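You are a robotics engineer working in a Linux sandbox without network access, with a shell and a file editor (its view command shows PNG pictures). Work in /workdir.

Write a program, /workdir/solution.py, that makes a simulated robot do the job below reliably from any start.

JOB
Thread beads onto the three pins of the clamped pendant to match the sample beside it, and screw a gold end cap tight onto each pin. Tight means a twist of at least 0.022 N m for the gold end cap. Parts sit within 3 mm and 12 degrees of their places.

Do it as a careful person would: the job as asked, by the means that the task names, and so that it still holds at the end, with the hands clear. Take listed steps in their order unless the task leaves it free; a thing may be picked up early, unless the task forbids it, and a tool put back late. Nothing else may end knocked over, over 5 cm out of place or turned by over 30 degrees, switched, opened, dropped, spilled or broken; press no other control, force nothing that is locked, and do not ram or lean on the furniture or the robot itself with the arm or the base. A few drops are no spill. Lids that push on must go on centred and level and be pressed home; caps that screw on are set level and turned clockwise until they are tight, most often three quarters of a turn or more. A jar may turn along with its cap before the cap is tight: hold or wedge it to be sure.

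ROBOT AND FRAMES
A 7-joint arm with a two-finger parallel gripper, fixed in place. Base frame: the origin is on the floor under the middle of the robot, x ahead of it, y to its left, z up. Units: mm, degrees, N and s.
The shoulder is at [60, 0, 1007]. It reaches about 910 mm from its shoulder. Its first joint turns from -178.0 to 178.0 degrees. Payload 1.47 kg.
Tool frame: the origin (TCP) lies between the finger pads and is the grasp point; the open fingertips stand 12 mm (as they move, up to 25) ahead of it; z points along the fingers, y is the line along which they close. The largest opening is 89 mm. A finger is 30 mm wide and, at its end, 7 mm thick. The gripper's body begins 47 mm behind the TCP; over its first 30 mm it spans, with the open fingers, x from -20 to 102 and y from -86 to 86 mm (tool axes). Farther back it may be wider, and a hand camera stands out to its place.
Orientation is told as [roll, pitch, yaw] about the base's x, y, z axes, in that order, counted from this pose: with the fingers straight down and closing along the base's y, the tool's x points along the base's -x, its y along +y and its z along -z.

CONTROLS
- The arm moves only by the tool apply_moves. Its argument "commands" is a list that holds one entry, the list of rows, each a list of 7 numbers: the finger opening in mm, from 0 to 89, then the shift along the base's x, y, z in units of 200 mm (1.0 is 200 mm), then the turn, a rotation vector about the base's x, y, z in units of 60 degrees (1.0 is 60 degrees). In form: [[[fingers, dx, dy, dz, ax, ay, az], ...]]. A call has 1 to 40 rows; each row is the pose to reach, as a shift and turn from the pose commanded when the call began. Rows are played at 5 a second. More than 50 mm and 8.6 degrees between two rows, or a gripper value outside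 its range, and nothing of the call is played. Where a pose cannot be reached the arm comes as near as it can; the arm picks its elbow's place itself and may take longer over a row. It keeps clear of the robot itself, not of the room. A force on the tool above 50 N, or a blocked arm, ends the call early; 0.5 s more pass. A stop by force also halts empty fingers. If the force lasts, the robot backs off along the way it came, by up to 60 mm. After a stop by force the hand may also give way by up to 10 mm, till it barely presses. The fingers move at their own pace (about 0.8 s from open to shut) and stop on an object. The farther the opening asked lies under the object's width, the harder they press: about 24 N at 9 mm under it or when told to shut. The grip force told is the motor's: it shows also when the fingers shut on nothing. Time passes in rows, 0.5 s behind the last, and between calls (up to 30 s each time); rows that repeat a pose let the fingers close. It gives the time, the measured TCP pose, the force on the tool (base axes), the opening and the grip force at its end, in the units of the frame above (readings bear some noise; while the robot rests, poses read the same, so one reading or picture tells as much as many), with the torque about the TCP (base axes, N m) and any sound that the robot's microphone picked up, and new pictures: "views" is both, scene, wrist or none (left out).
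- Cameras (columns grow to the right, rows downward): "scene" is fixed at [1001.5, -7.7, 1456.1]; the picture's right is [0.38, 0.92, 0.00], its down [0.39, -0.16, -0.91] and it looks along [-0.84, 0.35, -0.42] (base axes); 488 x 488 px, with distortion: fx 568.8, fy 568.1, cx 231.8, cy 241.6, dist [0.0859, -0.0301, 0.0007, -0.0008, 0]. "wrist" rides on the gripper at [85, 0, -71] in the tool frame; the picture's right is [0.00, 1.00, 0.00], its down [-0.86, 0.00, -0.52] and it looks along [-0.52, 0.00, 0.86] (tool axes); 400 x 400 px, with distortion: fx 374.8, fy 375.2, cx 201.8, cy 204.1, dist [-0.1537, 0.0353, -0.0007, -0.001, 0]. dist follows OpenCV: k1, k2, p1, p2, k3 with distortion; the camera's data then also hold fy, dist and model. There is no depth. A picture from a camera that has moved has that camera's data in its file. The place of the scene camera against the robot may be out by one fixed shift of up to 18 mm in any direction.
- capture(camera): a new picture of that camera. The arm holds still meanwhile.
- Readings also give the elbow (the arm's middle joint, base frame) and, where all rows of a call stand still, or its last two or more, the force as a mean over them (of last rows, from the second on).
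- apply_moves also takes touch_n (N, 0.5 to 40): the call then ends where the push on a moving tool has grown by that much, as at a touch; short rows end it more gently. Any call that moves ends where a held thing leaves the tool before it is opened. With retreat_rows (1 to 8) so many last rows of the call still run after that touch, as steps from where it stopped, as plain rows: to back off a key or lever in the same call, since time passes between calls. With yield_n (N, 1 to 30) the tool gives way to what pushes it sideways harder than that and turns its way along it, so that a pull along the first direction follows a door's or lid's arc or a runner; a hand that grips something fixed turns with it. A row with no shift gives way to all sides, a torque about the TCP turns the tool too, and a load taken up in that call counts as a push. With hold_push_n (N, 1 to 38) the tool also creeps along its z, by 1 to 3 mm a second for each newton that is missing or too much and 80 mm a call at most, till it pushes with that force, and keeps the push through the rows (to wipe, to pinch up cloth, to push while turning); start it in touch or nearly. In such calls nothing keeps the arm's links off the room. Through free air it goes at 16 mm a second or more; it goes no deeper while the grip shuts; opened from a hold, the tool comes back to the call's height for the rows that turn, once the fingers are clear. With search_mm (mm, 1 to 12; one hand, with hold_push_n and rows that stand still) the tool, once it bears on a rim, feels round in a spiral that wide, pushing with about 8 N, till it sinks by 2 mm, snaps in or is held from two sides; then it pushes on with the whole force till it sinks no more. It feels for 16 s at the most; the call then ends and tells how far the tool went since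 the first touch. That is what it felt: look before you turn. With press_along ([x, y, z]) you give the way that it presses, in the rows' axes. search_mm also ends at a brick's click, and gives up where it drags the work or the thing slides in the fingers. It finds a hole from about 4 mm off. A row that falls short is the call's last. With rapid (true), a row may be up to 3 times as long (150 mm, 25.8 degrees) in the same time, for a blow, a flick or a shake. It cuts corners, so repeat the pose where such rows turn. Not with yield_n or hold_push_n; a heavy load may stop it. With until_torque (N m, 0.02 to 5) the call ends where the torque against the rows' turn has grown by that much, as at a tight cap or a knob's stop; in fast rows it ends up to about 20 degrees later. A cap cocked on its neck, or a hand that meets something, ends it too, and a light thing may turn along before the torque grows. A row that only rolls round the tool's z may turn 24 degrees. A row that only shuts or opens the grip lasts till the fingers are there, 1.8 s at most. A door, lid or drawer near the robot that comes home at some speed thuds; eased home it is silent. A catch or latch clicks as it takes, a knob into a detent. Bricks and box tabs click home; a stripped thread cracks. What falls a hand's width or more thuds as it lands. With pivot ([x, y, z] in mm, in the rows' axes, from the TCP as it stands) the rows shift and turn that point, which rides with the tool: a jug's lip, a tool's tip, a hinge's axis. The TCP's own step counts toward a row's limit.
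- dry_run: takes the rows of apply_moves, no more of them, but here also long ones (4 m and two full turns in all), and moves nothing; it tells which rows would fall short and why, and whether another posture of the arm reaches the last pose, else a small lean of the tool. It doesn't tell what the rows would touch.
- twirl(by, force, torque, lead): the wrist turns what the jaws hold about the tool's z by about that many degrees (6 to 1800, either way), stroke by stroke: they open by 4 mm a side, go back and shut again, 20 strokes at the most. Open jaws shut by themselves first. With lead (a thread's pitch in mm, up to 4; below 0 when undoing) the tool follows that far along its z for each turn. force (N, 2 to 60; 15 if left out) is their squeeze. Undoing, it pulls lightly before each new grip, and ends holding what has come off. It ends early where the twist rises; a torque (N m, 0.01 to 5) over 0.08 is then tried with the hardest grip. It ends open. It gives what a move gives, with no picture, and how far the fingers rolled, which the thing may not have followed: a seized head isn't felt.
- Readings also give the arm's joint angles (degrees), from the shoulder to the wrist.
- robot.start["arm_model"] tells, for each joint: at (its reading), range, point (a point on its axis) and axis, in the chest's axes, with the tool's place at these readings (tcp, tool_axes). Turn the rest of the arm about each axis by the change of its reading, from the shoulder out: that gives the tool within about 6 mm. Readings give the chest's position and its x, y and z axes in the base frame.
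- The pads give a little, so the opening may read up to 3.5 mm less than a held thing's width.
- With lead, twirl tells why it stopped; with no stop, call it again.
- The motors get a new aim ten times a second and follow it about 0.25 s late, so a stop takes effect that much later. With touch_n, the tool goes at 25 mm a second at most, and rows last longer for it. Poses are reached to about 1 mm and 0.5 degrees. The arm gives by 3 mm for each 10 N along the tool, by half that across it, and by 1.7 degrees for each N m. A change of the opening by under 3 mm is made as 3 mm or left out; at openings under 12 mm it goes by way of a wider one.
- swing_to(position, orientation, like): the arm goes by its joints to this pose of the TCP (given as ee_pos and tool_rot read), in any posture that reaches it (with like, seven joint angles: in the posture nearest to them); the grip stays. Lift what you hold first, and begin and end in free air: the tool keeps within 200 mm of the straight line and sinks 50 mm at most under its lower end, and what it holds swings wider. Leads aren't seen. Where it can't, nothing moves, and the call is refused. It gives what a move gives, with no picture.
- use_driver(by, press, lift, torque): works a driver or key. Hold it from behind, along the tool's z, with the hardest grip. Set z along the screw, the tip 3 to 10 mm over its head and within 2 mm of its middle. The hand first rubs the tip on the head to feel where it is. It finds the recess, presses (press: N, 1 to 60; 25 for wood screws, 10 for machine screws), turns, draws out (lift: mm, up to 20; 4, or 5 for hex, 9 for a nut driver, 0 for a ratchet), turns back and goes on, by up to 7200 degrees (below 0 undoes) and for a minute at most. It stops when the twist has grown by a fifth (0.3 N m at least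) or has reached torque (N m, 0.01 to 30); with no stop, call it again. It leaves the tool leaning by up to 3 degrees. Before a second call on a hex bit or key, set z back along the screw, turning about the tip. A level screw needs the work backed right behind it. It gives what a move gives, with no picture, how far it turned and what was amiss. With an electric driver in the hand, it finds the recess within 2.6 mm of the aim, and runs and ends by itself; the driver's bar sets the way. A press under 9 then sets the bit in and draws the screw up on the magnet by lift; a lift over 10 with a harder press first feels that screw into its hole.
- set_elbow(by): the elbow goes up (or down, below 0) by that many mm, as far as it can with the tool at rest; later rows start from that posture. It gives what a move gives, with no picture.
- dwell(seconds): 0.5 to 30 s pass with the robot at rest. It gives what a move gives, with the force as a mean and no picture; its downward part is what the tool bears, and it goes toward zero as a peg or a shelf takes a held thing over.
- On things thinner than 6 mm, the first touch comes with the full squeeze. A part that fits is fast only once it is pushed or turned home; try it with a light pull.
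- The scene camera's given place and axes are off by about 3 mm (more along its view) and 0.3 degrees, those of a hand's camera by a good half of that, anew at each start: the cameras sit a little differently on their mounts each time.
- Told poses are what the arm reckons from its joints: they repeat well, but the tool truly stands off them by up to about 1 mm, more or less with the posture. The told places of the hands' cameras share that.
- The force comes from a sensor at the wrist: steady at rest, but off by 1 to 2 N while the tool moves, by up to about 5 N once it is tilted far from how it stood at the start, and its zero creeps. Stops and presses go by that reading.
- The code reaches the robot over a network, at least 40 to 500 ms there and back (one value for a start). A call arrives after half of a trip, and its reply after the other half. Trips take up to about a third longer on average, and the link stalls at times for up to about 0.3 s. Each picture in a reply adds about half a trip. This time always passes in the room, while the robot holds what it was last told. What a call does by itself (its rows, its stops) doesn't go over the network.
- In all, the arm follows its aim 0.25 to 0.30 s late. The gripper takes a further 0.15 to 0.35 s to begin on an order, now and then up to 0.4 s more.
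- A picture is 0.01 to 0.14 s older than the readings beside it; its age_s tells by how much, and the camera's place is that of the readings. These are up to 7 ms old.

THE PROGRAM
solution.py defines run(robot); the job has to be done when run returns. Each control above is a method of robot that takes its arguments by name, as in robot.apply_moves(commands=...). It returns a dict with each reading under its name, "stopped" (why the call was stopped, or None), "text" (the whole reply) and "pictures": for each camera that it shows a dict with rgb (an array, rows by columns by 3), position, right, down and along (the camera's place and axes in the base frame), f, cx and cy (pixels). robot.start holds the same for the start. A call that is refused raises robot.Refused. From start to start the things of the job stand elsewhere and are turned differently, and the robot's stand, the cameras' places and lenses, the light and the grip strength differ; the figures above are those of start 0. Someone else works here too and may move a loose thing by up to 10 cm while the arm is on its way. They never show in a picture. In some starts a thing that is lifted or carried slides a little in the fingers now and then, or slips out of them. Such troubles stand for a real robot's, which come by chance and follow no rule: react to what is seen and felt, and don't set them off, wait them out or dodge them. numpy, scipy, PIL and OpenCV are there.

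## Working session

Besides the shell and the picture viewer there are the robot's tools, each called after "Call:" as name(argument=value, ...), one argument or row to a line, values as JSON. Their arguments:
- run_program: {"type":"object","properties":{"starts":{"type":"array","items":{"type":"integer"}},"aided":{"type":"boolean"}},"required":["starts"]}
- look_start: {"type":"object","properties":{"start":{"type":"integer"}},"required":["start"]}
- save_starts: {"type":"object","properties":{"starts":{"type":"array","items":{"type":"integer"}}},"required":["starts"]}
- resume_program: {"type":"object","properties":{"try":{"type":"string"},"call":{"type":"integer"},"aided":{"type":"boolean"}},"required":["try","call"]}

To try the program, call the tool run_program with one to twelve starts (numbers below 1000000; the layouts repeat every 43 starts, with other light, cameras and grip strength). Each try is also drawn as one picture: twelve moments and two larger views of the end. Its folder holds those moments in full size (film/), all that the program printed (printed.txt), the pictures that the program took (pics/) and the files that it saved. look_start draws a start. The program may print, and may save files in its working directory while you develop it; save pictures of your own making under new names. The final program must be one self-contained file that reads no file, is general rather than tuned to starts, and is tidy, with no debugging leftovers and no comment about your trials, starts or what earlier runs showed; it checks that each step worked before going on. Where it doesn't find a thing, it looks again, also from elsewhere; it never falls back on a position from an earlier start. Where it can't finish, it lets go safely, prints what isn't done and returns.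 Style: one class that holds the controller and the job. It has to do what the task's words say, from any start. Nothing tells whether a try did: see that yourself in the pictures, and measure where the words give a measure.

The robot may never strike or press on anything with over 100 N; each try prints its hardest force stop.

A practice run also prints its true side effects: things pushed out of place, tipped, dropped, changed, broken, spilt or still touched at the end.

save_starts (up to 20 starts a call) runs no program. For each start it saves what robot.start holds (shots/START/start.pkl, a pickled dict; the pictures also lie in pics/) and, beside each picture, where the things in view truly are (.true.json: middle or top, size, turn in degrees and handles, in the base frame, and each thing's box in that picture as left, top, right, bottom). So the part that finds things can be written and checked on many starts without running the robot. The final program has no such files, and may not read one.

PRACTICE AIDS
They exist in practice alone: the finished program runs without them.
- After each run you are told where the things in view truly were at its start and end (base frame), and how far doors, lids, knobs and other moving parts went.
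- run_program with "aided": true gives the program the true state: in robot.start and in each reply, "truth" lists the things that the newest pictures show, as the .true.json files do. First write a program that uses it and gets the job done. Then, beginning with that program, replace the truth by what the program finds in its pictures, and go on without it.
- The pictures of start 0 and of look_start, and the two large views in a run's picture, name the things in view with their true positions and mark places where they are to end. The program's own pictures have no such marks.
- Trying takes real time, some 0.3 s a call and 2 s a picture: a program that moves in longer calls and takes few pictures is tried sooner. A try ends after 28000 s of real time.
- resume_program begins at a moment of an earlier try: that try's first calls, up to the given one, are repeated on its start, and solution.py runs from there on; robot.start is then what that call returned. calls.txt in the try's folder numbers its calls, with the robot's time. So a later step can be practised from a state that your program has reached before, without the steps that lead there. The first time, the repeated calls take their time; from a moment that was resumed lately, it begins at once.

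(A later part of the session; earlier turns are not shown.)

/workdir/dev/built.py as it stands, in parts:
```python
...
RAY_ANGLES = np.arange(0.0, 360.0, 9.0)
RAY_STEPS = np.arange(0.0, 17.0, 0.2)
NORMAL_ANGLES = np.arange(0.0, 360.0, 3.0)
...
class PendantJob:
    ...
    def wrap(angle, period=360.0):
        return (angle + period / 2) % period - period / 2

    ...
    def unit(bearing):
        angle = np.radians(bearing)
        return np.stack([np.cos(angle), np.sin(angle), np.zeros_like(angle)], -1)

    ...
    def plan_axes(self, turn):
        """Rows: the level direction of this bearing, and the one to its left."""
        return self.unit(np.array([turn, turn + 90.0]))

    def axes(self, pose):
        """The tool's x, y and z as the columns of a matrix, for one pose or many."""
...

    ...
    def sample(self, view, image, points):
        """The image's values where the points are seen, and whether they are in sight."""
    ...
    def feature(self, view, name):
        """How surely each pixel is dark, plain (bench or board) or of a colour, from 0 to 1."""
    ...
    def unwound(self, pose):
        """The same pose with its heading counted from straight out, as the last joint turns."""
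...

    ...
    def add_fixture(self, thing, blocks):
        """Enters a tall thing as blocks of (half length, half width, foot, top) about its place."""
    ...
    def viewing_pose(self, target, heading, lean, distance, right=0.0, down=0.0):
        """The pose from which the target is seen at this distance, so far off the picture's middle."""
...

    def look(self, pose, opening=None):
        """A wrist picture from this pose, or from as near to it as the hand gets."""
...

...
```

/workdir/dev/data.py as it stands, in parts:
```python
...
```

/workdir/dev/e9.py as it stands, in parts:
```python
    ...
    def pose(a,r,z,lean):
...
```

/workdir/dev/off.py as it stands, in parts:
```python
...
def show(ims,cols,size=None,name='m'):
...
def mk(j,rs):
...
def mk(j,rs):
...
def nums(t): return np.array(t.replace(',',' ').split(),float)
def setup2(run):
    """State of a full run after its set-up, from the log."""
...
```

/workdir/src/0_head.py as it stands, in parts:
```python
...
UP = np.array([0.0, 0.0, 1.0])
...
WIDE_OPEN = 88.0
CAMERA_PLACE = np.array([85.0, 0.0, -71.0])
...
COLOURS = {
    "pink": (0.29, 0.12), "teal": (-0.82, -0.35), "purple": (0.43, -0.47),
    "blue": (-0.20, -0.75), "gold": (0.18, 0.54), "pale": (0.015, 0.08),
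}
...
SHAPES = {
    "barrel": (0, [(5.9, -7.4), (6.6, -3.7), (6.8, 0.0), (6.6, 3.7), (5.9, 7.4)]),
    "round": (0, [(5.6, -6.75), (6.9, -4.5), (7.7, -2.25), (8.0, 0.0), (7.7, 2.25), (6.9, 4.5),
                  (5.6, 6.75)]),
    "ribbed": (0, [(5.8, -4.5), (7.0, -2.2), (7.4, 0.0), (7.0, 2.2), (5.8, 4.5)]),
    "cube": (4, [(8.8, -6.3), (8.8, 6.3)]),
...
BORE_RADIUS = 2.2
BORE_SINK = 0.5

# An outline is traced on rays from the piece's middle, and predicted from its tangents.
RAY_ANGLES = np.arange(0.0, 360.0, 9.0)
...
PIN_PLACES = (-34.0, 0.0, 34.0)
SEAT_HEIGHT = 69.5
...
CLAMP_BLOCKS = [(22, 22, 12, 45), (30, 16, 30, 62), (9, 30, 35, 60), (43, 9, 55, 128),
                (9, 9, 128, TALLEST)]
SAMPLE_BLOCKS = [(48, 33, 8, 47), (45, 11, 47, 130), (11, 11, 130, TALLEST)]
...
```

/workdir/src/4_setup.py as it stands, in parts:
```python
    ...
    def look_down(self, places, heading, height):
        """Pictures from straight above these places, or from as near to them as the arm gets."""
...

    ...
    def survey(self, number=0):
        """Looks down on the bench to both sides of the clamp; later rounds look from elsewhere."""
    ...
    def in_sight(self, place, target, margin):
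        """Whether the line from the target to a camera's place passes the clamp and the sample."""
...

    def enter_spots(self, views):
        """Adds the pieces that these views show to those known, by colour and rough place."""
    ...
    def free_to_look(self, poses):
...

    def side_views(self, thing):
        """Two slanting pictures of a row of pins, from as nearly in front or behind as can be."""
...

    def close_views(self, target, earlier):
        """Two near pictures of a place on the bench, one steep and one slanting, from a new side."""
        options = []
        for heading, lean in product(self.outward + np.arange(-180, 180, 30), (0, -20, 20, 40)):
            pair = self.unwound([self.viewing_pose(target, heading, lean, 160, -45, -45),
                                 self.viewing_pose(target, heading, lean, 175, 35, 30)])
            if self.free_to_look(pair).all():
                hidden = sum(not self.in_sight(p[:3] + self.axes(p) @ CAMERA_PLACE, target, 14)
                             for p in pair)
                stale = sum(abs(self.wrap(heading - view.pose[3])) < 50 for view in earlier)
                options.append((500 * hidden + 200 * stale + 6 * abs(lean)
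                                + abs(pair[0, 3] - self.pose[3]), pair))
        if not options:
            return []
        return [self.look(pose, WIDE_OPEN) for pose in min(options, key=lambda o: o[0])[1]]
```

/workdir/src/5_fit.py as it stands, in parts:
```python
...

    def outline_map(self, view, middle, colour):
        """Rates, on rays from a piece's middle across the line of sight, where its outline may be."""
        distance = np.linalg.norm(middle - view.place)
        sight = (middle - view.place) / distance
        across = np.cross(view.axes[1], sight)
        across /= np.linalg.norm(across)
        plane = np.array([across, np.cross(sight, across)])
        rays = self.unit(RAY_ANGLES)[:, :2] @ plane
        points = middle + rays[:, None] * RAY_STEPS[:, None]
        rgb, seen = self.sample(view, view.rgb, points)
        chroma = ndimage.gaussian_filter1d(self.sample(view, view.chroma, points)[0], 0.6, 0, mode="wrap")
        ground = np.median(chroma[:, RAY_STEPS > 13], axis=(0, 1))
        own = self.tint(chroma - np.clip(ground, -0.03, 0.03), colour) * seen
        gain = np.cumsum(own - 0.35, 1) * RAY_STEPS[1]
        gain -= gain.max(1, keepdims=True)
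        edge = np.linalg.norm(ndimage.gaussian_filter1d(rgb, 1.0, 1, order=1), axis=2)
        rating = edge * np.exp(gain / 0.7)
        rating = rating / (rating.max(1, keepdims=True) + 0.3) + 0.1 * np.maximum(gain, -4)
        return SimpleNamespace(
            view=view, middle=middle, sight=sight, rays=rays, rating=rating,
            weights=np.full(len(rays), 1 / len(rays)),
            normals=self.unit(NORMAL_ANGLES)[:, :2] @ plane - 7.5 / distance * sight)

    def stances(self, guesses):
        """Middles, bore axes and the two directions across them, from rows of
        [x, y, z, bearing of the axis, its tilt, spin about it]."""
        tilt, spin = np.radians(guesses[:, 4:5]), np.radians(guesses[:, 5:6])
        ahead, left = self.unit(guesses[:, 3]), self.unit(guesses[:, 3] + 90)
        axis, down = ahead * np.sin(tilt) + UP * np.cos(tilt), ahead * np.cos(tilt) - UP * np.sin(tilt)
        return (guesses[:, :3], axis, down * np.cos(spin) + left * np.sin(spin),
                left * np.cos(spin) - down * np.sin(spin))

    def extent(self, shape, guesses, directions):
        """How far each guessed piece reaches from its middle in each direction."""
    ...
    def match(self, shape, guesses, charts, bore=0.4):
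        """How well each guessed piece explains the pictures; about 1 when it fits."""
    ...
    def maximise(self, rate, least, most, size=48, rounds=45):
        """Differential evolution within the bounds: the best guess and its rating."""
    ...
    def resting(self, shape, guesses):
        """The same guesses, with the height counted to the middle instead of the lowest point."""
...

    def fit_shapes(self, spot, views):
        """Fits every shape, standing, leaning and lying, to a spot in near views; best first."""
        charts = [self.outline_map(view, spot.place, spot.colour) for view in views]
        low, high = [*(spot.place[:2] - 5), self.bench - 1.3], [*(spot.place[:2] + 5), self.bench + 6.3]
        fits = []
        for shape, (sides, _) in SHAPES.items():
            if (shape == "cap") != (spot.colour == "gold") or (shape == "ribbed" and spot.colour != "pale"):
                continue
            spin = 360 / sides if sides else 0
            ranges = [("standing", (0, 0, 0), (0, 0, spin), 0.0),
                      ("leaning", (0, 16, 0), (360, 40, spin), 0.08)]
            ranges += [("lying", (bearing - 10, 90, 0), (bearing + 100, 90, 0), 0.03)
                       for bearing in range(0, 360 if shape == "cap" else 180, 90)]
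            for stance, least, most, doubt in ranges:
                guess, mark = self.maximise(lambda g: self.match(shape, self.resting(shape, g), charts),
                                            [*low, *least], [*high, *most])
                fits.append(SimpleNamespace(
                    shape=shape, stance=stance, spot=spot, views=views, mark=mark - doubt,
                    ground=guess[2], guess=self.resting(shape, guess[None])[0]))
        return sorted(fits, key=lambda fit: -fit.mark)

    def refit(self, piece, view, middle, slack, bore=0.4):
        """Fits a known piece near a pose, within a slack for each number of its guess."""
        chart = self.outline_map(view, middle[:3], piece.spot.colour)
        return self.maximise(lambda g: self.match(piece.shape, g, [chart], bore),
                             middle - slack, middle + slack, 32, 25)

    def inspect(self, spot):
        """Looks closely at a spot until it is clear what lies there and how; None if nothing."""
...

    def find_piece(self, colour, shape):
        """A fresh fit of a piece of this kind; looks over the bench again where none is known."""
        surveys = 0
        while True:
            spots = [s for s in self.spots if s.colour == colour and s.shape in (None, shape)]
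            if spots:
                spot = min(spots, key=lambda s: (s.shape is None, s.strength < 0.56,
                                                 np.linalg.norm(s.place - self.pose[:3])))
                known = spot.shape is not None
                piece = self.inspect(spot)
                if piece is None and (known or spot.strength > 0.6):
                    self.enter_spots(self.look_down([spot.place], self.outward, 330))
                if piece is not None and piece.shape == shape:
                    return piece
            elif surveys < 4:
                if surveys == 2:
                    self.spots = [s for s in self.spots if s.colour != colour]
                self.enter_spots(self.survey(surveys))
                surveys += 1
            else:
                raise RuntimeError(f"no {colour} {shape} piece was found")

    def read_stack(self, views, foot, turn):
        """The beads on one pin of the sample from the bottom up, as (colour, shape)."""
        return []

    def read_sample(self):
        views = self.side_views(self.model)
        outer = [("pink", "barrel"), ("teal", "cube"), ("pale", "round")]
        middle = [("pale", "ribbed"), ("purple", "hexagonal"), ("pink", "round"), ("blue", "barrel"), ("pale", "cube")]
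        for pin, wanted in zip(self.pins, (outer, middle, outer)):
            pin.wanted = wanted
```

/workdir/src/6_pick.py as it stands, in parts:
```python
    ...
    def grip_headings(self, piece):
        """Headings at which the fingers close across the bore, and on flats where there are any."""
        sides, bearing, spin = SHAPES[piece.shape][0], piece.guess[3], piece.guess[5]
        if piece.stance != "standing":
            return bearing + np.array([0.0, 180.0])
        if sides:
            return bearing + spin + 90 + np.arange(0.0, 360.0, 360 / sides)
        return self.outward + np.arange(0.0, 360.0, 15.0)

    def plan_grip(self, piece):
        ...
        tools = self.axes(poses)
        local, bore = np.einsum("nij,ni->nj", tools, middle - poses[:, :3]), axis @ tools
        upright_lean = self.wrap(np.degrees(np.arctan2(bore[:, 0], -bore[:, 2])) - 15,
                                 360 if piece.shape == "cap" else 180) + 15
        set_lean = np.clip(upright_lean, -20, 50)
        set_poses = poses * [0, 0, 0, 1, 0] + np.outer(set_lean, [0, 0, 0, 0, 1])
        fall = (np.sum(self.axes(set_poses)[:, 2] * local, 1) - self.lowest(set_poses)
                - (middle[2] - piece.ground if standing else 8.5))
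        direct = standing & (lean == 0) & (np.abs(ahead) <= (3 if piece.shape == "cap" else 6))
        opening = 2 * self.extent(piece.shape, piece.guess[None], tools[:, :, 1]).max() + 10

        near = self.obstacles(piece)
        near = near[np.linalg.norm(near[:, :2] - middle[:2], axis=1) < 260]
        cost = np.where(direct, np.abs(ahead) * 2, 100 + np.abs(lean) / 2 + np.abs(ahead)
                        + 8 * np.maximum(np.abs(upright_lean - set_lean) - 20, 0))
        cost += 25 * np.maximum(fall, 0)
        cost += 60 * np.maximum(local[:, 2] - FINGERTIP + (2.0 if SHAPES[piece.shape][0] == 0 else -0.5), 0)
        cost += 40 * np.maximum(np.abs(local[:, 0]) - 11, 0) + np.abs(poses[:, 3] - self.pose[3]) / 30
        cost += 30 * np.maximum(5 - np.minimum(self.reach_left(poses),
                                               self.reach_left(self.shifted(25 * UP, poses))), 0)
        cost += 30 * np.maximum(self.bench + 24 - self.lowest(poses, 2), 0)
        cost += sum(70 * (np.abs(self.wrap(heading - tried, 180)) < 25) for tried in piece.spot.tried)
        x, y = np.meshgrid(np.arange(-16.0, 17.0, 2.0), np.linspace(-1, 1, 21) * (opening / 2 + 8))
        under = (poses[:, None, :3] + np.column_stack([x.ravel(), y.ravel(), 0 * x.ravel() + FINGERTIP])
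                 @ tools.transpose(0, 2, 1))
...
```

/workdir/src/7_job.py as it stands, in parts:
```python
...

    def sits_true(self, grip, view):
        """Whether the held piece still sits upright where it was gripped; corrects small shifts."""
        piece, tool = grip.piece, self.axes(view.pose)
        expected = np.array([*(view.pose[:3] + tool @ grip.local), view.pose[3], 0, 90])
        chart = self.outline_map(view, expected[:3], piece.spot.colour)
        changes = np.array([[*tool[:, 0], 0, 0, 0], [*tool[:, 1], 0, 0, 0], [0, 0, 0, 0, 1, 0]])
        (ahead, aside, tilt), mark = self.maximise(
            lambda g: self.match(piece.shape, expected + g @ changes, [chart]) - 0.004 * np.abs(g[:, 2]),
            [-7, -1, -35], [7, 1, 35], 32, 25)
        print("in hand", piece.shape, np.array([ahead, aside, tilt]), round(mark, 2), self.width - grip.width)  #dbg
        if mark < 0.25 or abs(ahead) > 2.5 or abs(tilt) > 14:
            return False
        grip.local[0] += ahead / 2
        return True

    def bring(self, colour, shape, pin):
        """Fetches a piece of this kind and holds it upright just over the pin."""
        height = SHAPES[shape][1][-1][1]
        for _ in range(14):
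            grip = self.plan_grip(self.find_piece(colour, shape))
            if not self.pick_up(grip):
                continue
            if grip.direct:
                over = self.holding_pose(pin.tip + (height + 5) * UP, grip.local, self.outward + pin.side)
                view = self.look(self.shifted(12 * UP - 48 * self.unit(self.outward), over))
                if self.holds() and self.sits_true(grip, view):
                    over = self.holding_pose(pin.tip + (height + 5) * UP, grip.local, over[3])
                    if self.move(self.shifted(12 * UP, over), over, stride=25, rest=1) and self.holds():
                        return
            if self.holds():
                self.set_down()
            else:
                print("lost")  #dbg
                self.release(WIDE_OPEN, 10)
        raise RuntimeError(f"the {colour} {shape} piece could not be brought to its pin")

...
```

View /workdir/view/m.png

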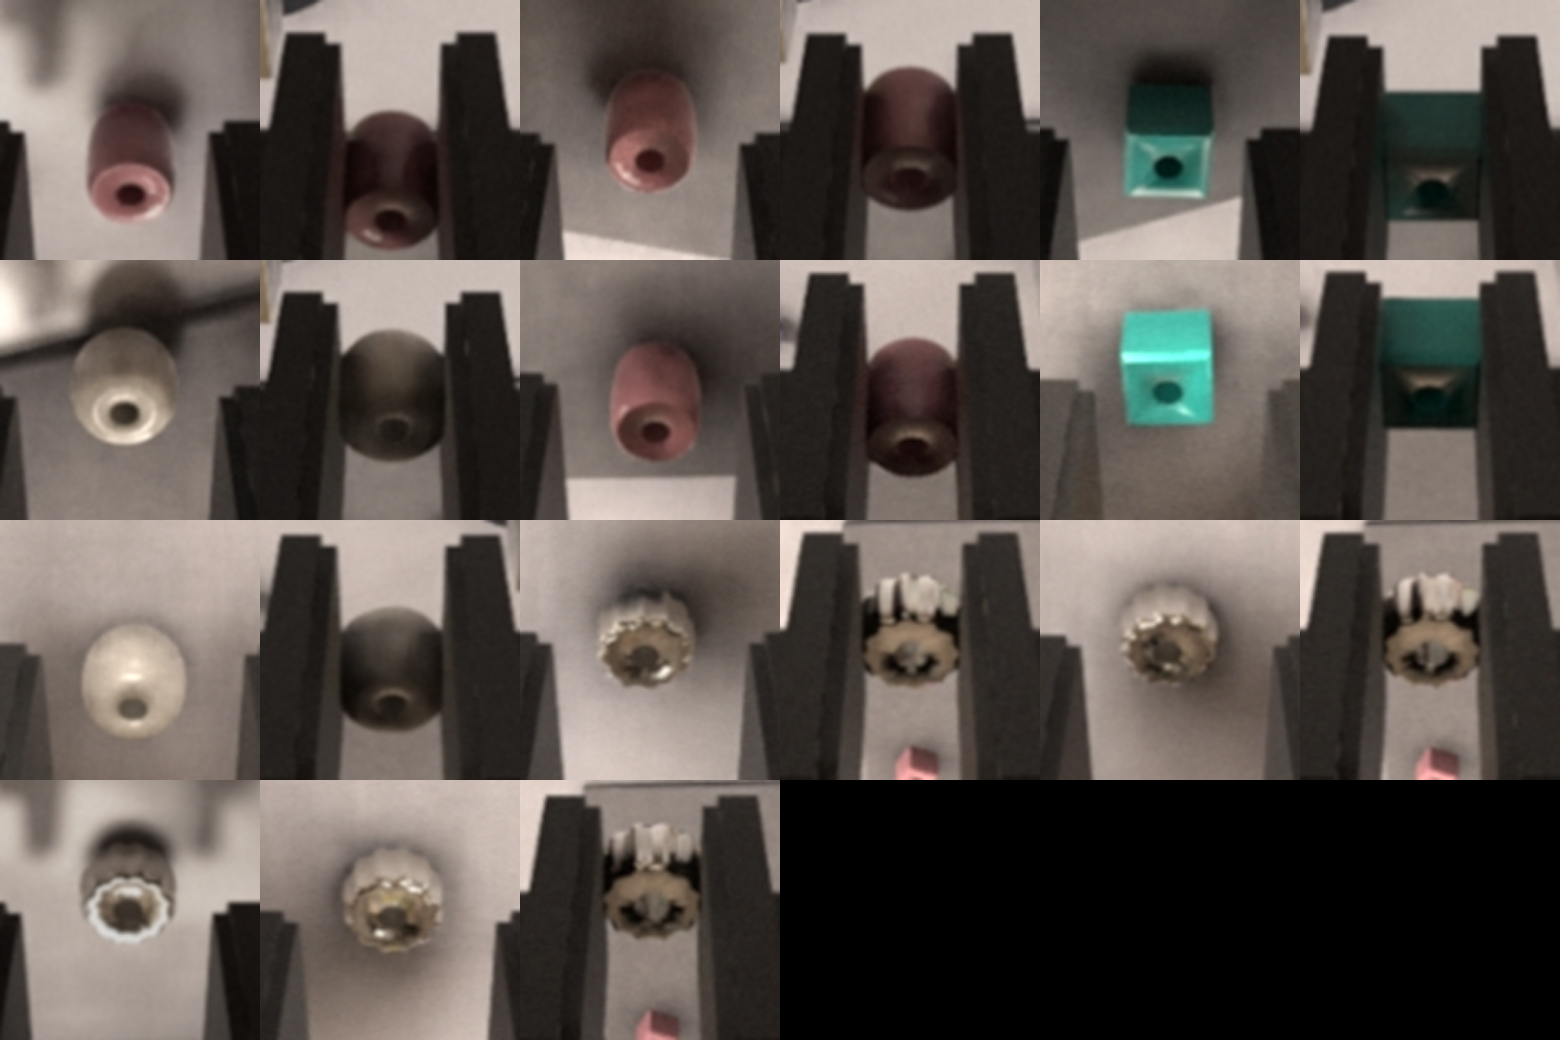

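```bash
cd /workdir; python - <<'E'
s=open('src/4_setup.py').read()
a=s.index('    def close_views')
s=s[:a]+'''    def close_views(self, target, earlier):
        """Two near pictures of a place on the bench, one steep and one slanting, from a new side."""
        options = []
        for heading, lean, distance in product(self.outward + np.arange(-180, 180, 30),
                                               (0, -20, 20, 40), (160, 185, 215, 250, 300)):
            pair = self.unwound([self.viewing_pose(target, heading, lean, distance, -45, -45),
                                 self.viewing_pose(target, heading, lean, distance + 15, 35, 30)])
            stale = sum(abs(self.wrap(heading - view.pose[3])) < 50 for view in earlier)
            options.append((4 * distance + 150 * stale + 6 * abs(lean) + abs(pair[0, 3] - self.pose[3]),
                            pair))
        options.sort(key=lambda option: option[0])
        for margin, (_, pair) in product((14, 7), options):
            if self.free_to_look(pair).all() and all(
                    self.in_sight(p[:3] + self.axes(p) @ CAMERA_PLACE, target, margin) for p in pair):
                return [self.look(pose, WIDE_OPEN) for pose in pair]
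        return []

'''
open('src/4_setup.py','w').write(s)

s=open('src/5_fit.py').read()
a=s.index('    def fit_shapes'); b=s.index('    def refit')
s=s[:a]+'''    def shapes_of(self, colour):
        """The shapes that come in this colour: only caps are gold, and ribbed beads are silver."""
        if colour == "gold":
            return ["cap"]
        return ["barrel", "round", "cube", "hexagonal"] + ["ribbed"] * (colour == "pale")

    def fit_shapes(self, spot, views):
        """Fits every shape, standing, leaning and lying, to a spot in near views; best first."""
        charts = [self.outline_map(view, spot.place, spot.colour) for view in views]

        def rate(guesses):
            off_level = np.abs(np.abs(guesses[:, 2] - self.bench - BOARD / 2) - BOARD / 2)
            return self.match(shape, self.resting(shape, guesses), charts) - 0.03 * off_level ** 2

        fits = []
        for shape in self.shapes_of(spot.colour):
            spin = 360 / SHAPES[shape][0] if SHAPES[shape][0] else 0
            ranges = [("standing", (0, 0, 0), (BOARD, 0, 0, spin), 0.0),
                      ("leaning", (0, 21, 0), (0, 360, 40, spin), 0.08)]
            ranges += [("lying", (bearing - 10, 90, 0), (BOARD, bearing + 100, 90, 0), 0.03)
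                       for bearing in range(0, 360 if shape == "cap" else 180, 90)]
            for stance, least, (step, *most), doubt in ranges:
                guess, mark = self.maximise(rate, [*(spot.place[:2] - 5), self.bench - 1.5, *least],
                                            [*(spot.place[:2] + 5), self.bench + step + 1.5, *most])
                fits.append(SimpleNamespace(
                    shape=shape, stance=stance, spot=spot, views=views, mark=mark - doubt,
                    ground=guess[2], guess=self.resting(shape, guess[None])[0]))
        return sorted(fits, key=lambda fit: -fit.mark)

'''+s[b:]
a=s.index('    def find_piece')
s=s[:a]+'''    def find_piece(self, colour, shape):
        """A fresh fit of a piece of this kind; looks over the bench again where none is known."""
        for number in range(5):
            if number == 3:
                self.spots = [spot for spot in self.spots if spot.colour != colour]
            if number:
                self.enter_spots(self.survey(number - 1))
            for _ in range(8):
                spots = [s for s in self.spots if s.colour == colour and s.shape in (None, shape)]
                if not spots:
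                    break
                spot = min(spots, key=lambda s: (s.shape is None, s.strength < 0.56,
                                                 np.linalg.norm(s.place - self.pose[:3])))
                piece = self.inspect(spot)
                if piece is not None and piece.shape == shape:
                    return piece
                if piece is None and spot.strength > 0.56:
                    self.enter_spots(self.look_down([spot.place], self.outward, 330))
        raise RuntimeError(f"no {colour} {shape} piece was found")

    # ------------------------------------------------------------------ reading a row of beads

    def place_sample(self, views):
        """Sets the sample's place and turn exactly, by its three gold caps."""
        golds = [cv2.GaussianBlur(self.feature(view, "gold"), (0, 0), 1.5) for view in views]
        heights = np.outer([pin.tip[2] - self.bench + 1 for pin in self.pins], UP)
        across, up = (v.ravel() for v in np.meshgrid([-8, -4.5, 0, 4.5, 8], [-4, 0, 3, 10]))
        inside = (np.abs(across) < 6) & (up < 7)

        def rate(guesses):
            caps = (self.model.place + guesses[:, None] * [1, 1, 0] + heights
                    + np.array(PIN_PLACES)[:, None] * self.unit(self.model.turn + guesses[:, 2:]))
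            total = 0
            for view, gold in zip(views, golds):
                right = self.unit(self.bearing(self.model.place - view.place) + 90)
                tint, _ = self.sample(view, gold, caps[:, :, None] + np.outer(across, right) + np.outer(up, UP))
                total += tint[..., inside].mean((1, 2)) - tint[..., ~inside].mean((1, 2))
            return total / len(views)

        (x, y, turn), mark = self.maximise(rate, [-12, -12, -20], [12, 12, 20])
        self.model.place, self.model.turn = self.model.place + [x, y, 0], self.model.turn + turn
        print("placed", self.model.place, self.model.turn, mark)  #dbg
        return mark

    def colour_at(self, views, foot):
        """The colour on the near side of a threaded bead whose lower end is at this point."""
        chroma = []
        for view in views:
            toward, right = self.plan_axes(self.bearing(view.place - foot))
            points = foot + 6.5 * toward + np.array([a * right + b * UP for a in (-3, 0, 3) for b in (2.5, 4, 5.5)])
            chroma.append(self.sample(view, view.chroma, points)[0])
        tints = {c: self.tint(np.vstack(chroma), c).mean() for c in COLOURS if c not in ("pale", "gold")}
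        colour = max(tints, key=tints.get)
        return colour if tints[colour] > 0.4 else "pale"

    def read_stack(self, views, foot, top, turn):
        """The beads on one pin from the bottom up as (colour, shape), and the narrowest lead."""
        beads, lead = [], 1.0
        while foot[2] < top - 5:
            colour = self.colour_at(views, foot)
            charts = [self.outline_map(view, foot + 5.5 * UP, colour, colour != "pale") for view in views]
            for chart in charts:
                upward = chart.rays[:, 2] / chart.rays[:, 2].max()
                chart.weights = (upward < 0.6) / np.sum(upward < 0.6)
            fits = []
            for shape in self.shapes_of(colour):
                middle = np.array([*(foot + SHAPES[shape][1][-1][1] * UP), turn, 0, 90])
                slack = np.array([1.0, 1.0, 1.2, 0, 0, 8])
                guess, mark = self.maximise(lambda g: self.match(shape, g, charts, 0), middle - slack, middle + slack, 32, 25)
                fits.append((mark, shape, guess))
            (mark, shape, guess), (second, *_) = sorted(fits, key=lambda fit: -fit[0])[:2]
            print("  read", colour, shape, round(mark, 2), round(mark - second, 2), _[0], guess[:3] - foot - SHAPES[shape][1][-1][1] * UP)  #dbg
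            beads.append((colour, shape))
            lead = min(lead, mark - second)
            foot = np.append(foot[:2], guess[2] + SHAPES[shape][1][-1][1] + 0.3)
        return beads, lead

    def read_sample(self):
        views = self.side_views(self.model)
        self.place_sample(views)
        self.fixtures = self.fixtures[:0]
        self.add_fixture(self.clamp, CLAMP_BLOCKS)
        self.add_fixture(self.model, SAMPLE_BLOCKS)
        turn = self.outward + 90 + self.wrap(self.model.turn - self.outward - 90, 180)
        for pin, along in zip(self.pins, PIN_PLACES):
            foot = self.model.place + along * self.unit(turn) + (SEAT_HEIGHT + 0.5) * UP
            pin.wanted, lead = self.read_stack(views, foot, pin.tip[2] - 6, turn)
            print("wanted", pin.wanted, lead)  #dbg
        outer = [("pink", "barrel"), ("teal", "cube"), ("pale", "round")]  #dbg
        middle = [("pale", "ribbed"), ("purple", "hexagonal"), ("pink", "round"), ("blue", "barrel"), ("pale", "cube")]  #dbg
        for pin, wanted in zip(self.pins, (outer, middle, outer)):  #dbg
            if pin.wanted != wanted: print("MISREAD"); pin.wanted = wanted  #dbg

'''
s=s.replace('def outline_map(self, view, middle, colour):','def outline_map(self, view, middle, colour, by_colour=True):')
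s=s.replace("        gain -= gain.max(1, keepdims=True)\n","        gain = (gain - gain.max(1, keepdims=True)) * by_colour\n")
open('src/5_fit.py','w').write(s)
s=open('src/0_head.py').read()
s=s.replace("BORE_SINK = 0.5\n","BORE_SINK = 0.5\nBOARD = 5.0\n")
open('src/0_head.py','w').write(s)

s=open('src/7_job.py').read()
a=s.index('    def sits_true'); b=s.index('    def bring')
s=s[:a]+'''    def sits_true(self, grip, view):
        """Whether the held piece shows where it was gripped; a small shift is allowed for."""
        tool = self.axes(view.pose)
        middle = view.pose[:3] + tool @ grip.local
        sight = (middle - view.place) / np.linalg.norm(middle - view.place)
        across = np.cross(tool[:, 1], sight)
        steps = np.arange(-24.0, 24.0, 0.1)
        points = middle + steps[:, None] * across + np.linspace(-1.5, 1.5, 5)[:, None, None] * tool[:, 1]
        profile = self.sample(view, view.rgb, points)[0].mean(0)
        edge = np.linalg.norm(ndimage.gaussian_filter1d(profile, 3, 0, order=1), axis=1)
        stance = np.array([[*middle, view.pose[3], 0, 90]])
        ends = self.extent(grip.piece.shape, stance, np.outer([1, -1], across) - 0.07 * sight)[0] * [1, -1]
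        shifts = np.arange(-12.0, 12.0, 0.1)
        marks = sum(np.sqrt(np.interp(shifts + end, steps, edge)) for end in ends)
        shift = shifts[marks.argmax()]
        print("in hand", grip.piece.shape, round(shift, 1), round(marks.max(), 2), round(marks[np.abs(shifts - shift) > 2].max(), 2), round(self.width - grip.width, 1))  #dbg
        if abs(shift) > 2.4:
            return False
        grip.local = grip.local + shift * np.array([1.0, 0.0, 0.4])
        return True

'''+s[b:]
open('src/7_job.py','w').write(s)
s=open('src/6_pick.py').read()
s=s.replace('''        if sides:
            return bearing + spin + 90 + np.arange(0.0, 360.0, 360 / sides)
        return self.outward + np.arange(0.0, 360.0, 15.0)
''','''        return bearing + spin + 90 + np.arange(0.0, 360.0, 15.0)
''')
s=s.replace('''        sides, bearing, spin = SHAPES[piece.shape][0], piece.guess[3], piece.guess[5]
''','''        bearing, spin = piece.guess[3], piece.guess[5]
''')
s=s.replace('''"""Headings at which the fingers close across the bore, and on flats where there are any."""''','''"""Headings at which the fingers close across the bore, the first of them on a pair of flats."""''')
s=s.replace('''        direct = standing & (lean == 0) & (np.abs(ahead) <= (3 if piece.shape == "cap" else 6))
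''','''        sides = SHAPES[piece.shape][0]
        askew = np.abs(self.wrap(heading - heading[0], 360 / sides)) > 1 if sides else False
        direct = standing & (lean == 0) & (np.abs(ahead) <= (3 if piece.shape == "cap" else 6)) & ~askew
''').replace("if sides else False","if sides else np.False_")
s=s.replace("(2.0 if SHAPES[piece.shape][0] == 0 else -0.5), 0)","(-0.5 if sides else 2.0), 0) + 60 * askew")
s=s.replace("opening = 2 * self.extent(piece.shape, piece.guess[None], tools[:, :, 1]).max() + 10","opening = 2 * self.extent(piece.shape, piece.guess[None], tools[:, :, 1]).max() + 9")
open('src/6_pick.py','w').write(s)
E
cd dev; cat > t18.py <<'E'
from off import *
for run in sys.argv[1:]:
    j=setup2(run); j.pins=[SimpleNamespace(tip=np.append(f[:2],j.bench+h)) for f,h in zip(j.feet,(118.3,140,118.3))]
    V=mk(j,[r for r in j.rs if 'side_views' in r['tag']][:2]); j.side_views=lambda *a:V
    print(run); j.read_sample()
E
python t18.py 017_start{0,2,5,40} | grep -v wanted; python - <<'E'
from off import *
j=setup2('017_start40'); L=re.findall(r'# gripped \[(.*?)\] (\S+)\n(?:(?!# gripped).*\n)*?# view (\d+) \[.bring(?:.*\n)*?# in hand (\w+)',j.log)
for l,w,k,sh in L:
    v=mk(j,[j.rs[int(k)]])[0]; j.width=0; j.sits_true(SimpleNamespace(local=nums(l),width=0,piece=SimpleNamespace(shape=sh)),v)
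E
```

```text
017_start0
placed [425.79  44.98 939.4 ] 124.86538969235619 0.5804463
  read pink barrel 0.31 0.04 round [-0.06  0.21  1.2 ]
  read teal cube 0.83 0.25 hexagonal [0.02 0.07 0.53]
  read pale hexagonal 0.73 0.05 round [-0.45 -1.   -0.14]
  read pale round 0.5 0.02 barrel [-1.   -0.82  0.15]
  read purple hexagonal 0.44 0.04 cube [ 0.3   0.27 -1.2 ]
  read pink hexagonal 0.15 0.02 round [-0.9  -1.   -0.73]
  read blue barrel 0.7 0.18 round [-0.27  0.17  0.77]
  read pale cube 0.83 0.28 barrel [-1.   -0.92 -1.2 ]
  read pale cube 0.37 0.03 ribbed [ 0.05 -1.    1.2 ]
  read pink barrel -0.15 0.0 cube [ 0.86 -0.03 -1.2 ]
  read teal cube -0.03 0.01 hexagonal [ 1.    0.72 -1.2 ]
MISREAD
MISREAD
MISREAD
017_start2
placed [397.96  88.73 939.9 ] 138.1760030764568 0.5436049
  read pink hexagonal 0.26 0.03 cube [ 0.78  0.08 -1.17]
  read teal cube 0.58 0.07 barrel [ 0.66 -0.21  1.2 ]
  read pale round 0.6 0.04 cube [0.54 0.56 0.99]
  read pale hexagonal 0.55 0.07 round [0.44 0.84 1.2 ]
  read purple hexagonal 0.07 0.03 cube [ 1.    0.75 -1.2 ]
  read pink hexagonal 0.09 0.01 cube [ 1.   1.  -1.2]
  read blue barrel 0.74 0.24 cube [ 0.59  1.   -1.2 ]
  read pale cube 0.68 0.12 hexagonal [1.   1.   0.02]
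  read pink barrel 0.69 0.22 cube [1.   0.75 0.44]
  read teal cube 0.7 0.22 hexagonal [1.   0.87 0.89]
  read pale hexagonal 0.69 0.04 cube [1.   1.   0.37]
MISREAD
MISREAD
MISREAD
017_start5
placed [429.   139.23 939.8 ] 116.07052019940966 0.5776651
  read pink cube 0.4 0.04 round [0.44 1.   0.02]
  read teal cube 0.62 0.12 round [-0.2 -0.4  1.2]
  read pale hexagonal 0.73 0.07 cube [-0.43 -0.09  1.2 ]
  read pale barrel 0.58 0.01 round [-0.23 -1.    1.2 ]
  read purple hexagonal 0.08 0.03 cube [ 0.71  1.   -1.12]
  read pink hexagonal 0.09 0.07 cube [ 1.   1.  -1.2]
  read blue cube 0.53 0.05 barrel [ 1.    0.42 -1.2 ]
  read pale cube 0.77 0.11 hexagonal [0.7  1.   0.74]
  read pale barrel 0.66 0.05 ribbed [-1.   -0.16  0.47]
  read pale cube 0.65 0.13 round [-1.   -0.62  1.2 ]
  read pale hexagonal 0.77 0.07 round [-1.   -0.84  1.2 ]
MISREAD
MISREAD
MISREAD
017_start40
placed [ 389.96 -246.45  939.5 ] 70.75232462393336 0.45913085
  read pink barrel 0.55 0.05 round [-0.09  0.22  1.2 ]
  read teal cube 0.81 0.31 round [0.39 0.29 0.76]
  read pale hexagonal 0.76 0.08 round [-0.21  0.36  0.46]
  read pale round 0.67 0.04 ribbed [-1.    0.52 -0.74]
  read purple hexagonal 0.44 0.0 cube [ 0.36 -0.14 -1.07]
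  read pink round 0.5 0.04 hexagonal [ 0.52 -0.24 -1.2 ]
  read blue barrel 0.75 0.13 round [-1.    1.   -0.83]
  read pale cube 0.78 0.18 hexagonal [0.66 0.47 0.42]
  read pink barrel 0.68 0.19 cube [-1.    0.37  1.02]
  read teal cube 0.77 0.18 round [-1.    0.18  1.2 ]
  read pale round 0.67 0.02 hexagonal [-0.91  0.15 -0.44]
MISREAD
MISREAD
in hand barrel -1.9 6.64 3.25 0
in hand barrel -0.3 8.49 3.39 0
in hand cube -1.2 8.04 3.52 0
in hand round -0.4 7.06 2.52 0
in hand barrel 0.8 6.97 3.69 0
in hand cube 1.2 7.16 3.8 0
in hand round 1.7 5.7 3.5 0
in hand ribbed 8.9 5.99 4.41 0
in hand ribbed 9.5 5.43 5.04 0
in hand ribbed -11.9 4.82 4.76 0
```

```bash
cd /workdir/dev; cat > t19.py <<'E'
from off import *
ims=[]
for run in sys.argv[1:]:
    j=setup2(run); j.pins=[SimpleNamespace(tip=np.append(f[:2],j.bench+h)) for f,h in zip(j.feet,(118.3,140,118.3))]
    V=mk(j,[r for r in j.rs if 'side_views' in r['tag']][:2]); j.place_sample(V)
    for v in V:
        d=j.model.place+105*UP-v.place; print(j.wrap(j.bearing(d)-j.model.turn-90,180), np.degrees(np.arcsin(d[2]/np.linalg.norm(d))))
        a,h=np.meshgrid(np.arange(-55,55,0.2),np.arange(155,55,-0.2))
        im=j.sample(v,v.rgb,j.model.place+a[...,None]*j.unit(j.model.turn)+h[...,None]*UP)[0]
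        im=255*np.clip(im/np.percentile(im,97),0,1)**0.7
        for x in (-34,0,34): im[::6,int((x+55)*5)]=(0,255,0)
        im[int((155-70)*5),::6]=(0,255,0); ims.append(im)
show(ims[:6],3)
E
python t19.py 017_start{0,5,40}
```

```text
placed [425.79  44.98 939.4 ] 124.86538969235619 0.5804463
6.821884659887019 -28.379045779934714
26.973344773561507 -28.232473338370927
placed [429.   139.23 939.8 ] 116.07052019940966 0.5776651
15.035395099600407 -28.11759581458056
-4.693633906308833 -28.10235473202846
placed [ 389.96 -246.45  939.5 ] 70.75232462393336 0.45913085
16.428479478387658 -28.06367174453716
-3.651112334475556 -28.32368424918291
```

View /workdir/view/m.png

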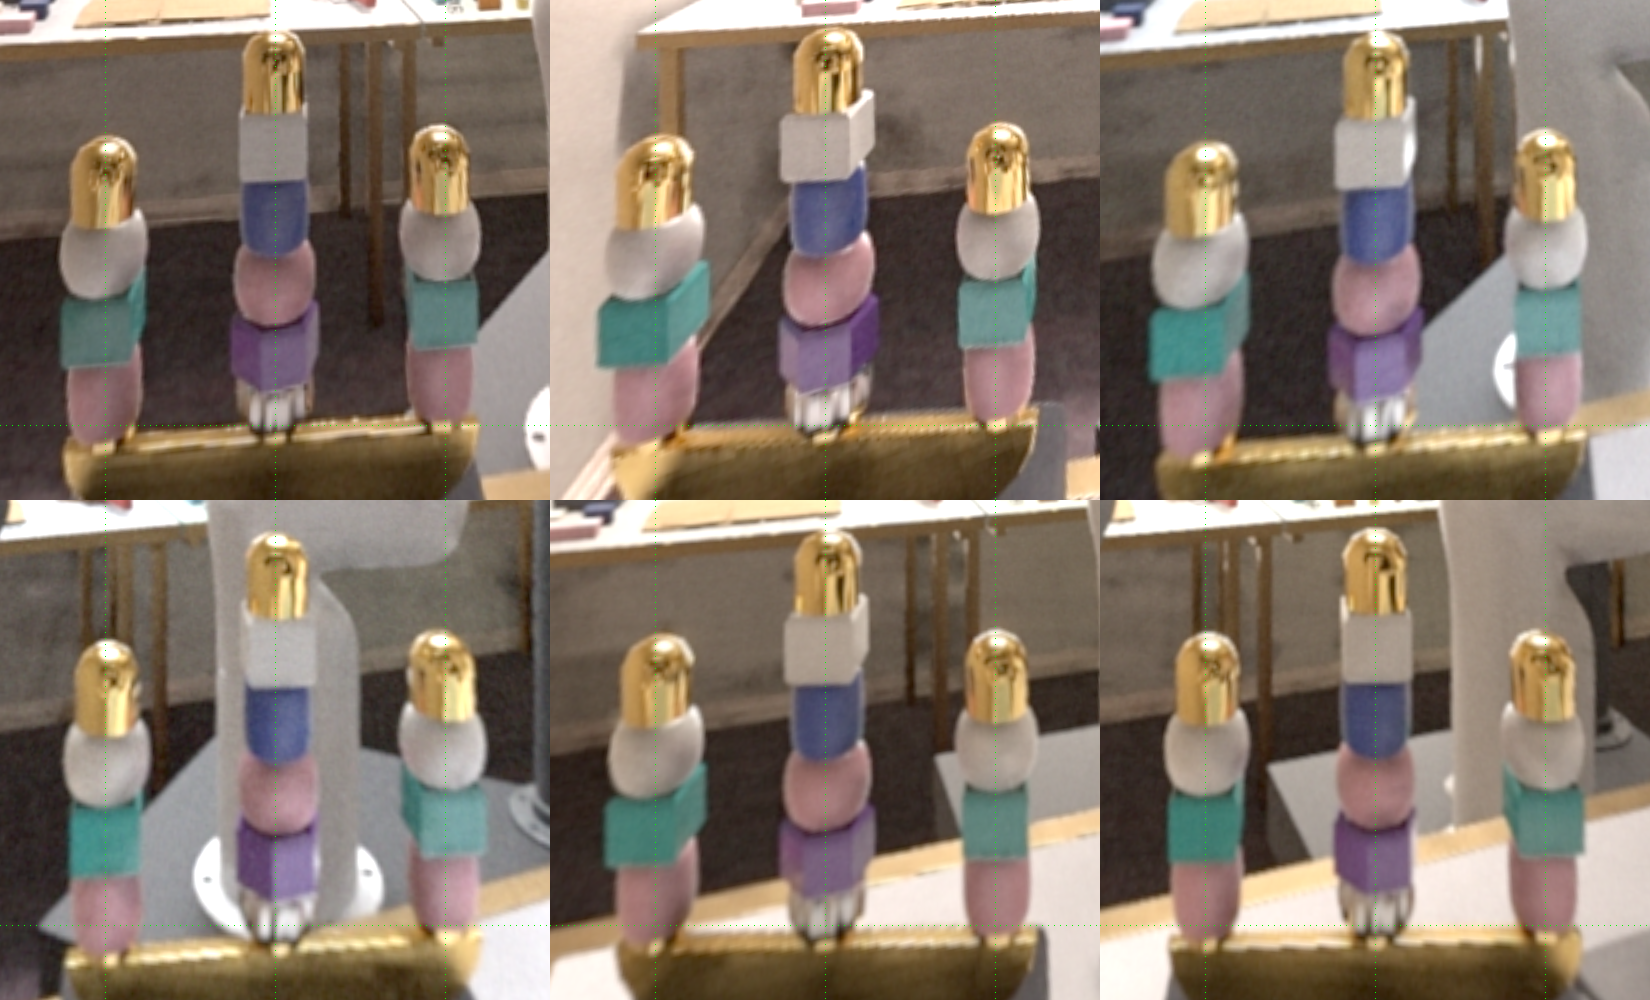

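```bash
cd /workdir; python - <<'E'
s=open('src/5_fit.py').read()
a=s.index('    def outline_map'); b=s.index('    def stances')
s=s[:a]+'''    def outline_map(self, view, middle, colour=None):
        """Rates, on rays from a piece's middle across the line of sight, where its outline may be.

        The piece is taken to be of the named colour, or else of the colour seen at its middle.
        """
        distance = np.linalg.norm(middle - view.place)
        sight = (middle - view.place) / distance
        across = np.cross(view.axes[1], sight)
        across /= np.linalg.norm(across)
        plane = np.array([across, np.cross(sight, across)])
        rays = self.unit(RAY_ANGLES)[:, :2] @ plane
        points = middle + rays[:, None] * RAY_STEPS[:, None]
        rgb, seen = self.sample(view, view.rgb, points)
        chroma = ndimage.gaussian_filter1d(self.sample(view, view.chroma, points)[0], 0.6, 0, mode="wrap")
        if colour:
            ground = np.median(chroma[:, RAY_STEPS > 13], axis=(0, 1))
            gain = np.cumsum(self.tint(chroma - np.clip(ground, -0.03, 0.03), colour) * seen - 0.35, 1)
            gain = gain - gain.max(1, keepdims=True)
        else:
            light, core = self.sample(view, view.light, points)[0], RAY_STEPS < 3
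            own = np.median(chroma[:, core], axis=(0, 1))
            unlike = (np.linalg.norm(chroma - own, axis=2) / (0.12 + 0.45 * np.linalg.norm(own))
                      + np.abs(light - np.median(light[:, core])) / 1.6)
            gain = -GW * np.cumsum(np.clip(2 * unlike - 1.4, 0, 1), 1)
        gain *= RAY_STEPS[1]
        edge = np.linalg.norm(ndimage.gaussian_filter1d(rgb, 1.0, 1, order=1), axis=2)
        rating = edge * np.exp(gain / 0.7)
        rating = rating / (rating.max(1, keepdims=True) + 0.3) + 0.1 * np.maximum(gain, -4)
        return SimpleNamespace(
            view=view, middle=middle, sight=sight, rays=rays, rating=rating,
            weights=np.full(len(rays), 1 / len(rays)),
            normals=self.unit(NORMAL_ANGLES)[:, :2] @ plane - 7.5 / distance * sight)

'''+s[b:]
a=s.index('        (x, y, turn), mark = self.maximise(rate, [-12'); b=s.index('    def colour_at')
s=s[:a]+'''        guess, _ = self.maximise(rate, [-12, -12, -20], [12, 12, 20])
        tops = []
        for cap in places(guess[None])[0]:
            charts = [self.outline_map(view, cap, "gold") for view in views]
            middle, slack = np.append(cap, [0, 0, 0]), np.array([4, 4, 0, 0, 0, 0])
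            tops.append(self.maximise(lambda g: self.match("cap", g, charts, 0),
                                      middle - slack, middle + slack)[0][:2])
        self.model.place[:2], self.model.turn = np.mean(tops, 0), self.bearing(tops[2] - tops[0])
        print("placed", self.model.place, self.model.turn, np.linalg.norm(np.diff(tops, axis=0), axis=1))  #dbg

'''+s[b:]
s=s.replace('''        def rate(guesses):
            caps = (self.model.place + guesses[:, None] * [1, 1, 0] + heights
                    + np.array(PIN_PLACES)[:, None] * self.unit(self.model.turn + guesses[:, 2:]))
            total = 0
''','''        def places(guesses):
            return (self.model.place + guesses[:, None] * [1, 1, 0] + heights
                    + np.array(PIN_PLACES)[:, None] * self.unit(self.model.turn + guesses[:, 2:]))

        def rate(guesses):
            caps, total = places(guesses), 0
''')
a=s.index('            charts = [self.outline_map(view, foot + 5.5'); b=s.index('            (mark, shape, guess), (second')
s=s[:a]+'''            charts = [self.outline_map(view, foot + 3 * UP) for view in views]
            fits = []
            for shape in self.shapes_of(colour):
                sides, half = SHAPES[shape][0], SHAPES[shape][1][-1][1]
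                for chart in charts:
                    shown = chart.rays[:, 2] / chart.rays[:, 2].max() < np.sin(np.arctan((2 * half - 6) / 7))
                    chart.weights = shown / shown.sum()
                middle = np.array([*(foot + half * UP), turn, 0, 90])
                slack = np.array([SL, SL, 0.9, 0, 0, 180 / sides if sides else 0])
                guess, mark = self.maximise(lambda g: self.match(shape, g, charts, 0), middle - slack, middle + slack, 32, 25)
                fits.append((mark, shape, guess))
'''+s[b:]
s=s.replace("guess[:3] - foot - SHAPES[shape][1][-1][1] * UP)  #dbg","guess[:3] - foot - SHAPES[shape][1][-1][1] * UP, round(guess[5] - 90))  #dbg")
open('src/5_fit.py','w').write(s)
E
cd dev; sed -i 's/^from off import \*/import off; off.GW=0.6; off.SL=0.8\nfrom off import */' t18.py; python t18.py 017_start{0,2,5,40} | grep -v wanted
```

```text
017_start0
placed [424.23  42.9  939.4 ] 129.20257622356368 [34.16 33.81]
  read pink barrel 0.68 0.09 cube [-0.8   0.33  0.9 ] 0
  read teal cube 0.75 0.17 hexagonal [-0.7   0.02  0.48] -3
  read pale round 0.74 0.0 hexagonal [-0.72 -0.57 -0.9 ] 0
  read pale ribbed 0.31 0.07 round [-0.8 -0.8  0.9] 0
  read purple cube 0.43 0.0 hexagonal [-0.01  0.36 -0.43] -38
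  read pink hexagonal 0.76 0.07 round [-0.33  0.13  0.88] 6
  read blue barrel 0.73 0.16 round [-0.64  0.48  0.35] 0
  read pale cube 0.86 0.28 hexagonal [-0.02  0.61 -0.19] -3
  read pink barrel 0.67 0.11 round [-0.79 -0.5   0.9 ] 0
  read teal cube 0.76 0.18 hexagonal [-0.04  0.36  0.9 ] -2
  read pale hexagonal 0.75 0.09 round [-0.36  0.04  0.88] 2
MISREAD
MISREAD
017_start2
placed [400.58  90.64 939.9 ] 138.97609752725324 [33.48 34.3 ]
  read pink cube 0.71 0.04 barrel [-0.8   0.04  0.34] -2
  read pale cube 0.55 0.02 ribbed [-0.8  -0.47  0.9 ] -3
  read pale round 0.62 0.0 ribbed [-0.33 -0.15  0.9 ] 0
  read pale ribbed 0.35 0.12 round [-0.8 -0.7  0.9] 0
  read purple hexagonal 0.7 0.14 cube [0.66 0.8  0.9 ] 22
  read pink hexagonal 0.79 0.12 round [-0.2   0.32 -0.  ] -16
  read blue barrel 0.7 0.16 cube [0.09 0.03 0.02] 0
  read pale cube 0.8 0.19 hexagonal [-0.1   0.47 -0.11] 5
  read pink barrel 0.7 0.17 round [-0.8  -0.66  0.9 ] 0
  read teal cube 0.62 0.13 round [-0.79 -0.35  0.9 ] 3
  read pale hexagonal 0.79 0.13 round [-0.42 -0.3   0.67] 30
MISREAD
MISREAD
MISREAD
017_start5
placed [429.64 139.57 939.8 ] 121.1886320629431 [33.59 34.32]
  read pink barrel 0.65 0.01 round [-0.8  -0.11  0.9 ] 0
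  read teal cube 0.73 0.18 barrel [-0.66 -0.69  0.75] 5
  read pale hexagonal 0.82 0.12 round [-0.8   0.23  0.9 ] 11
  read pale ribbed 0.24 0.08 barrel [-0.8 -0.8  0.9] 0
  read purple cube 0.41 0.02 hexagonal [ 0.1  -0.69  0.12] 7
  read pink hexagonal 0.81 0.08 round [-0.13  0.54  0.85] 8
  read blue barrel 0.72 0.15 cube [-0.8   0.24 -0.19] 0
  read pale cube 0.8 0.12 hexagonal [0.22 0.77 0.12] -3
  read pink barrel 0.6 0.02 round [-0.8   0.08  0.9 ] 0
  read teal cube 0.75 0.23 barrel [-0.68 -0.05  0.9 ] 0
  read pale hexagonal 0.8 0.13 round [-0.28  0.04  0.9 ] -14
MISREAD
MISREAD
MISREAD
017_start40
placed [ 388.85 -246.13  939.5 ] 72.55214878082371 [34.46 34.57]
  read pink barrel 0.73 0.09 round [-0.74  0.5   0.9 ] 0
  read teal cube 0.82 0.21 hexagonal [-0.38  0.36  0.9 ] -4
  read pale hexagonal 0.8 0.09 ribbed [-0.04  0.44  0.9 ] 20
  read pale ribbed 0.38 0.1 round [-0.8  0.8  0.9] 0
  read purple hexagonal 0.6 0.08 cube [-0.5  -0.07  0.28] 21
  read pink hexagonal 0.85 0.12 round [-0.15  0.33  0.8 ] 21
  read blue barrel 0.74 0.14 round [-0.23 -0.32  0.18] 0
  read pale cube 0.8 0.07 hexagonal [ 0.72 -0.22  0.2 ] 2
  read pink barrel 0.83 0.29 cube [-0.37  0.36  0.77] 0
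  read teal cube 0.83 0.27 barrel [-0.38  0.31  0.81] -1
  read pale hexagonal 0.75 0.02 ribbed [-0.71  0.48  0.57] -6
MISREAD
MISREAD
MISREAD
```

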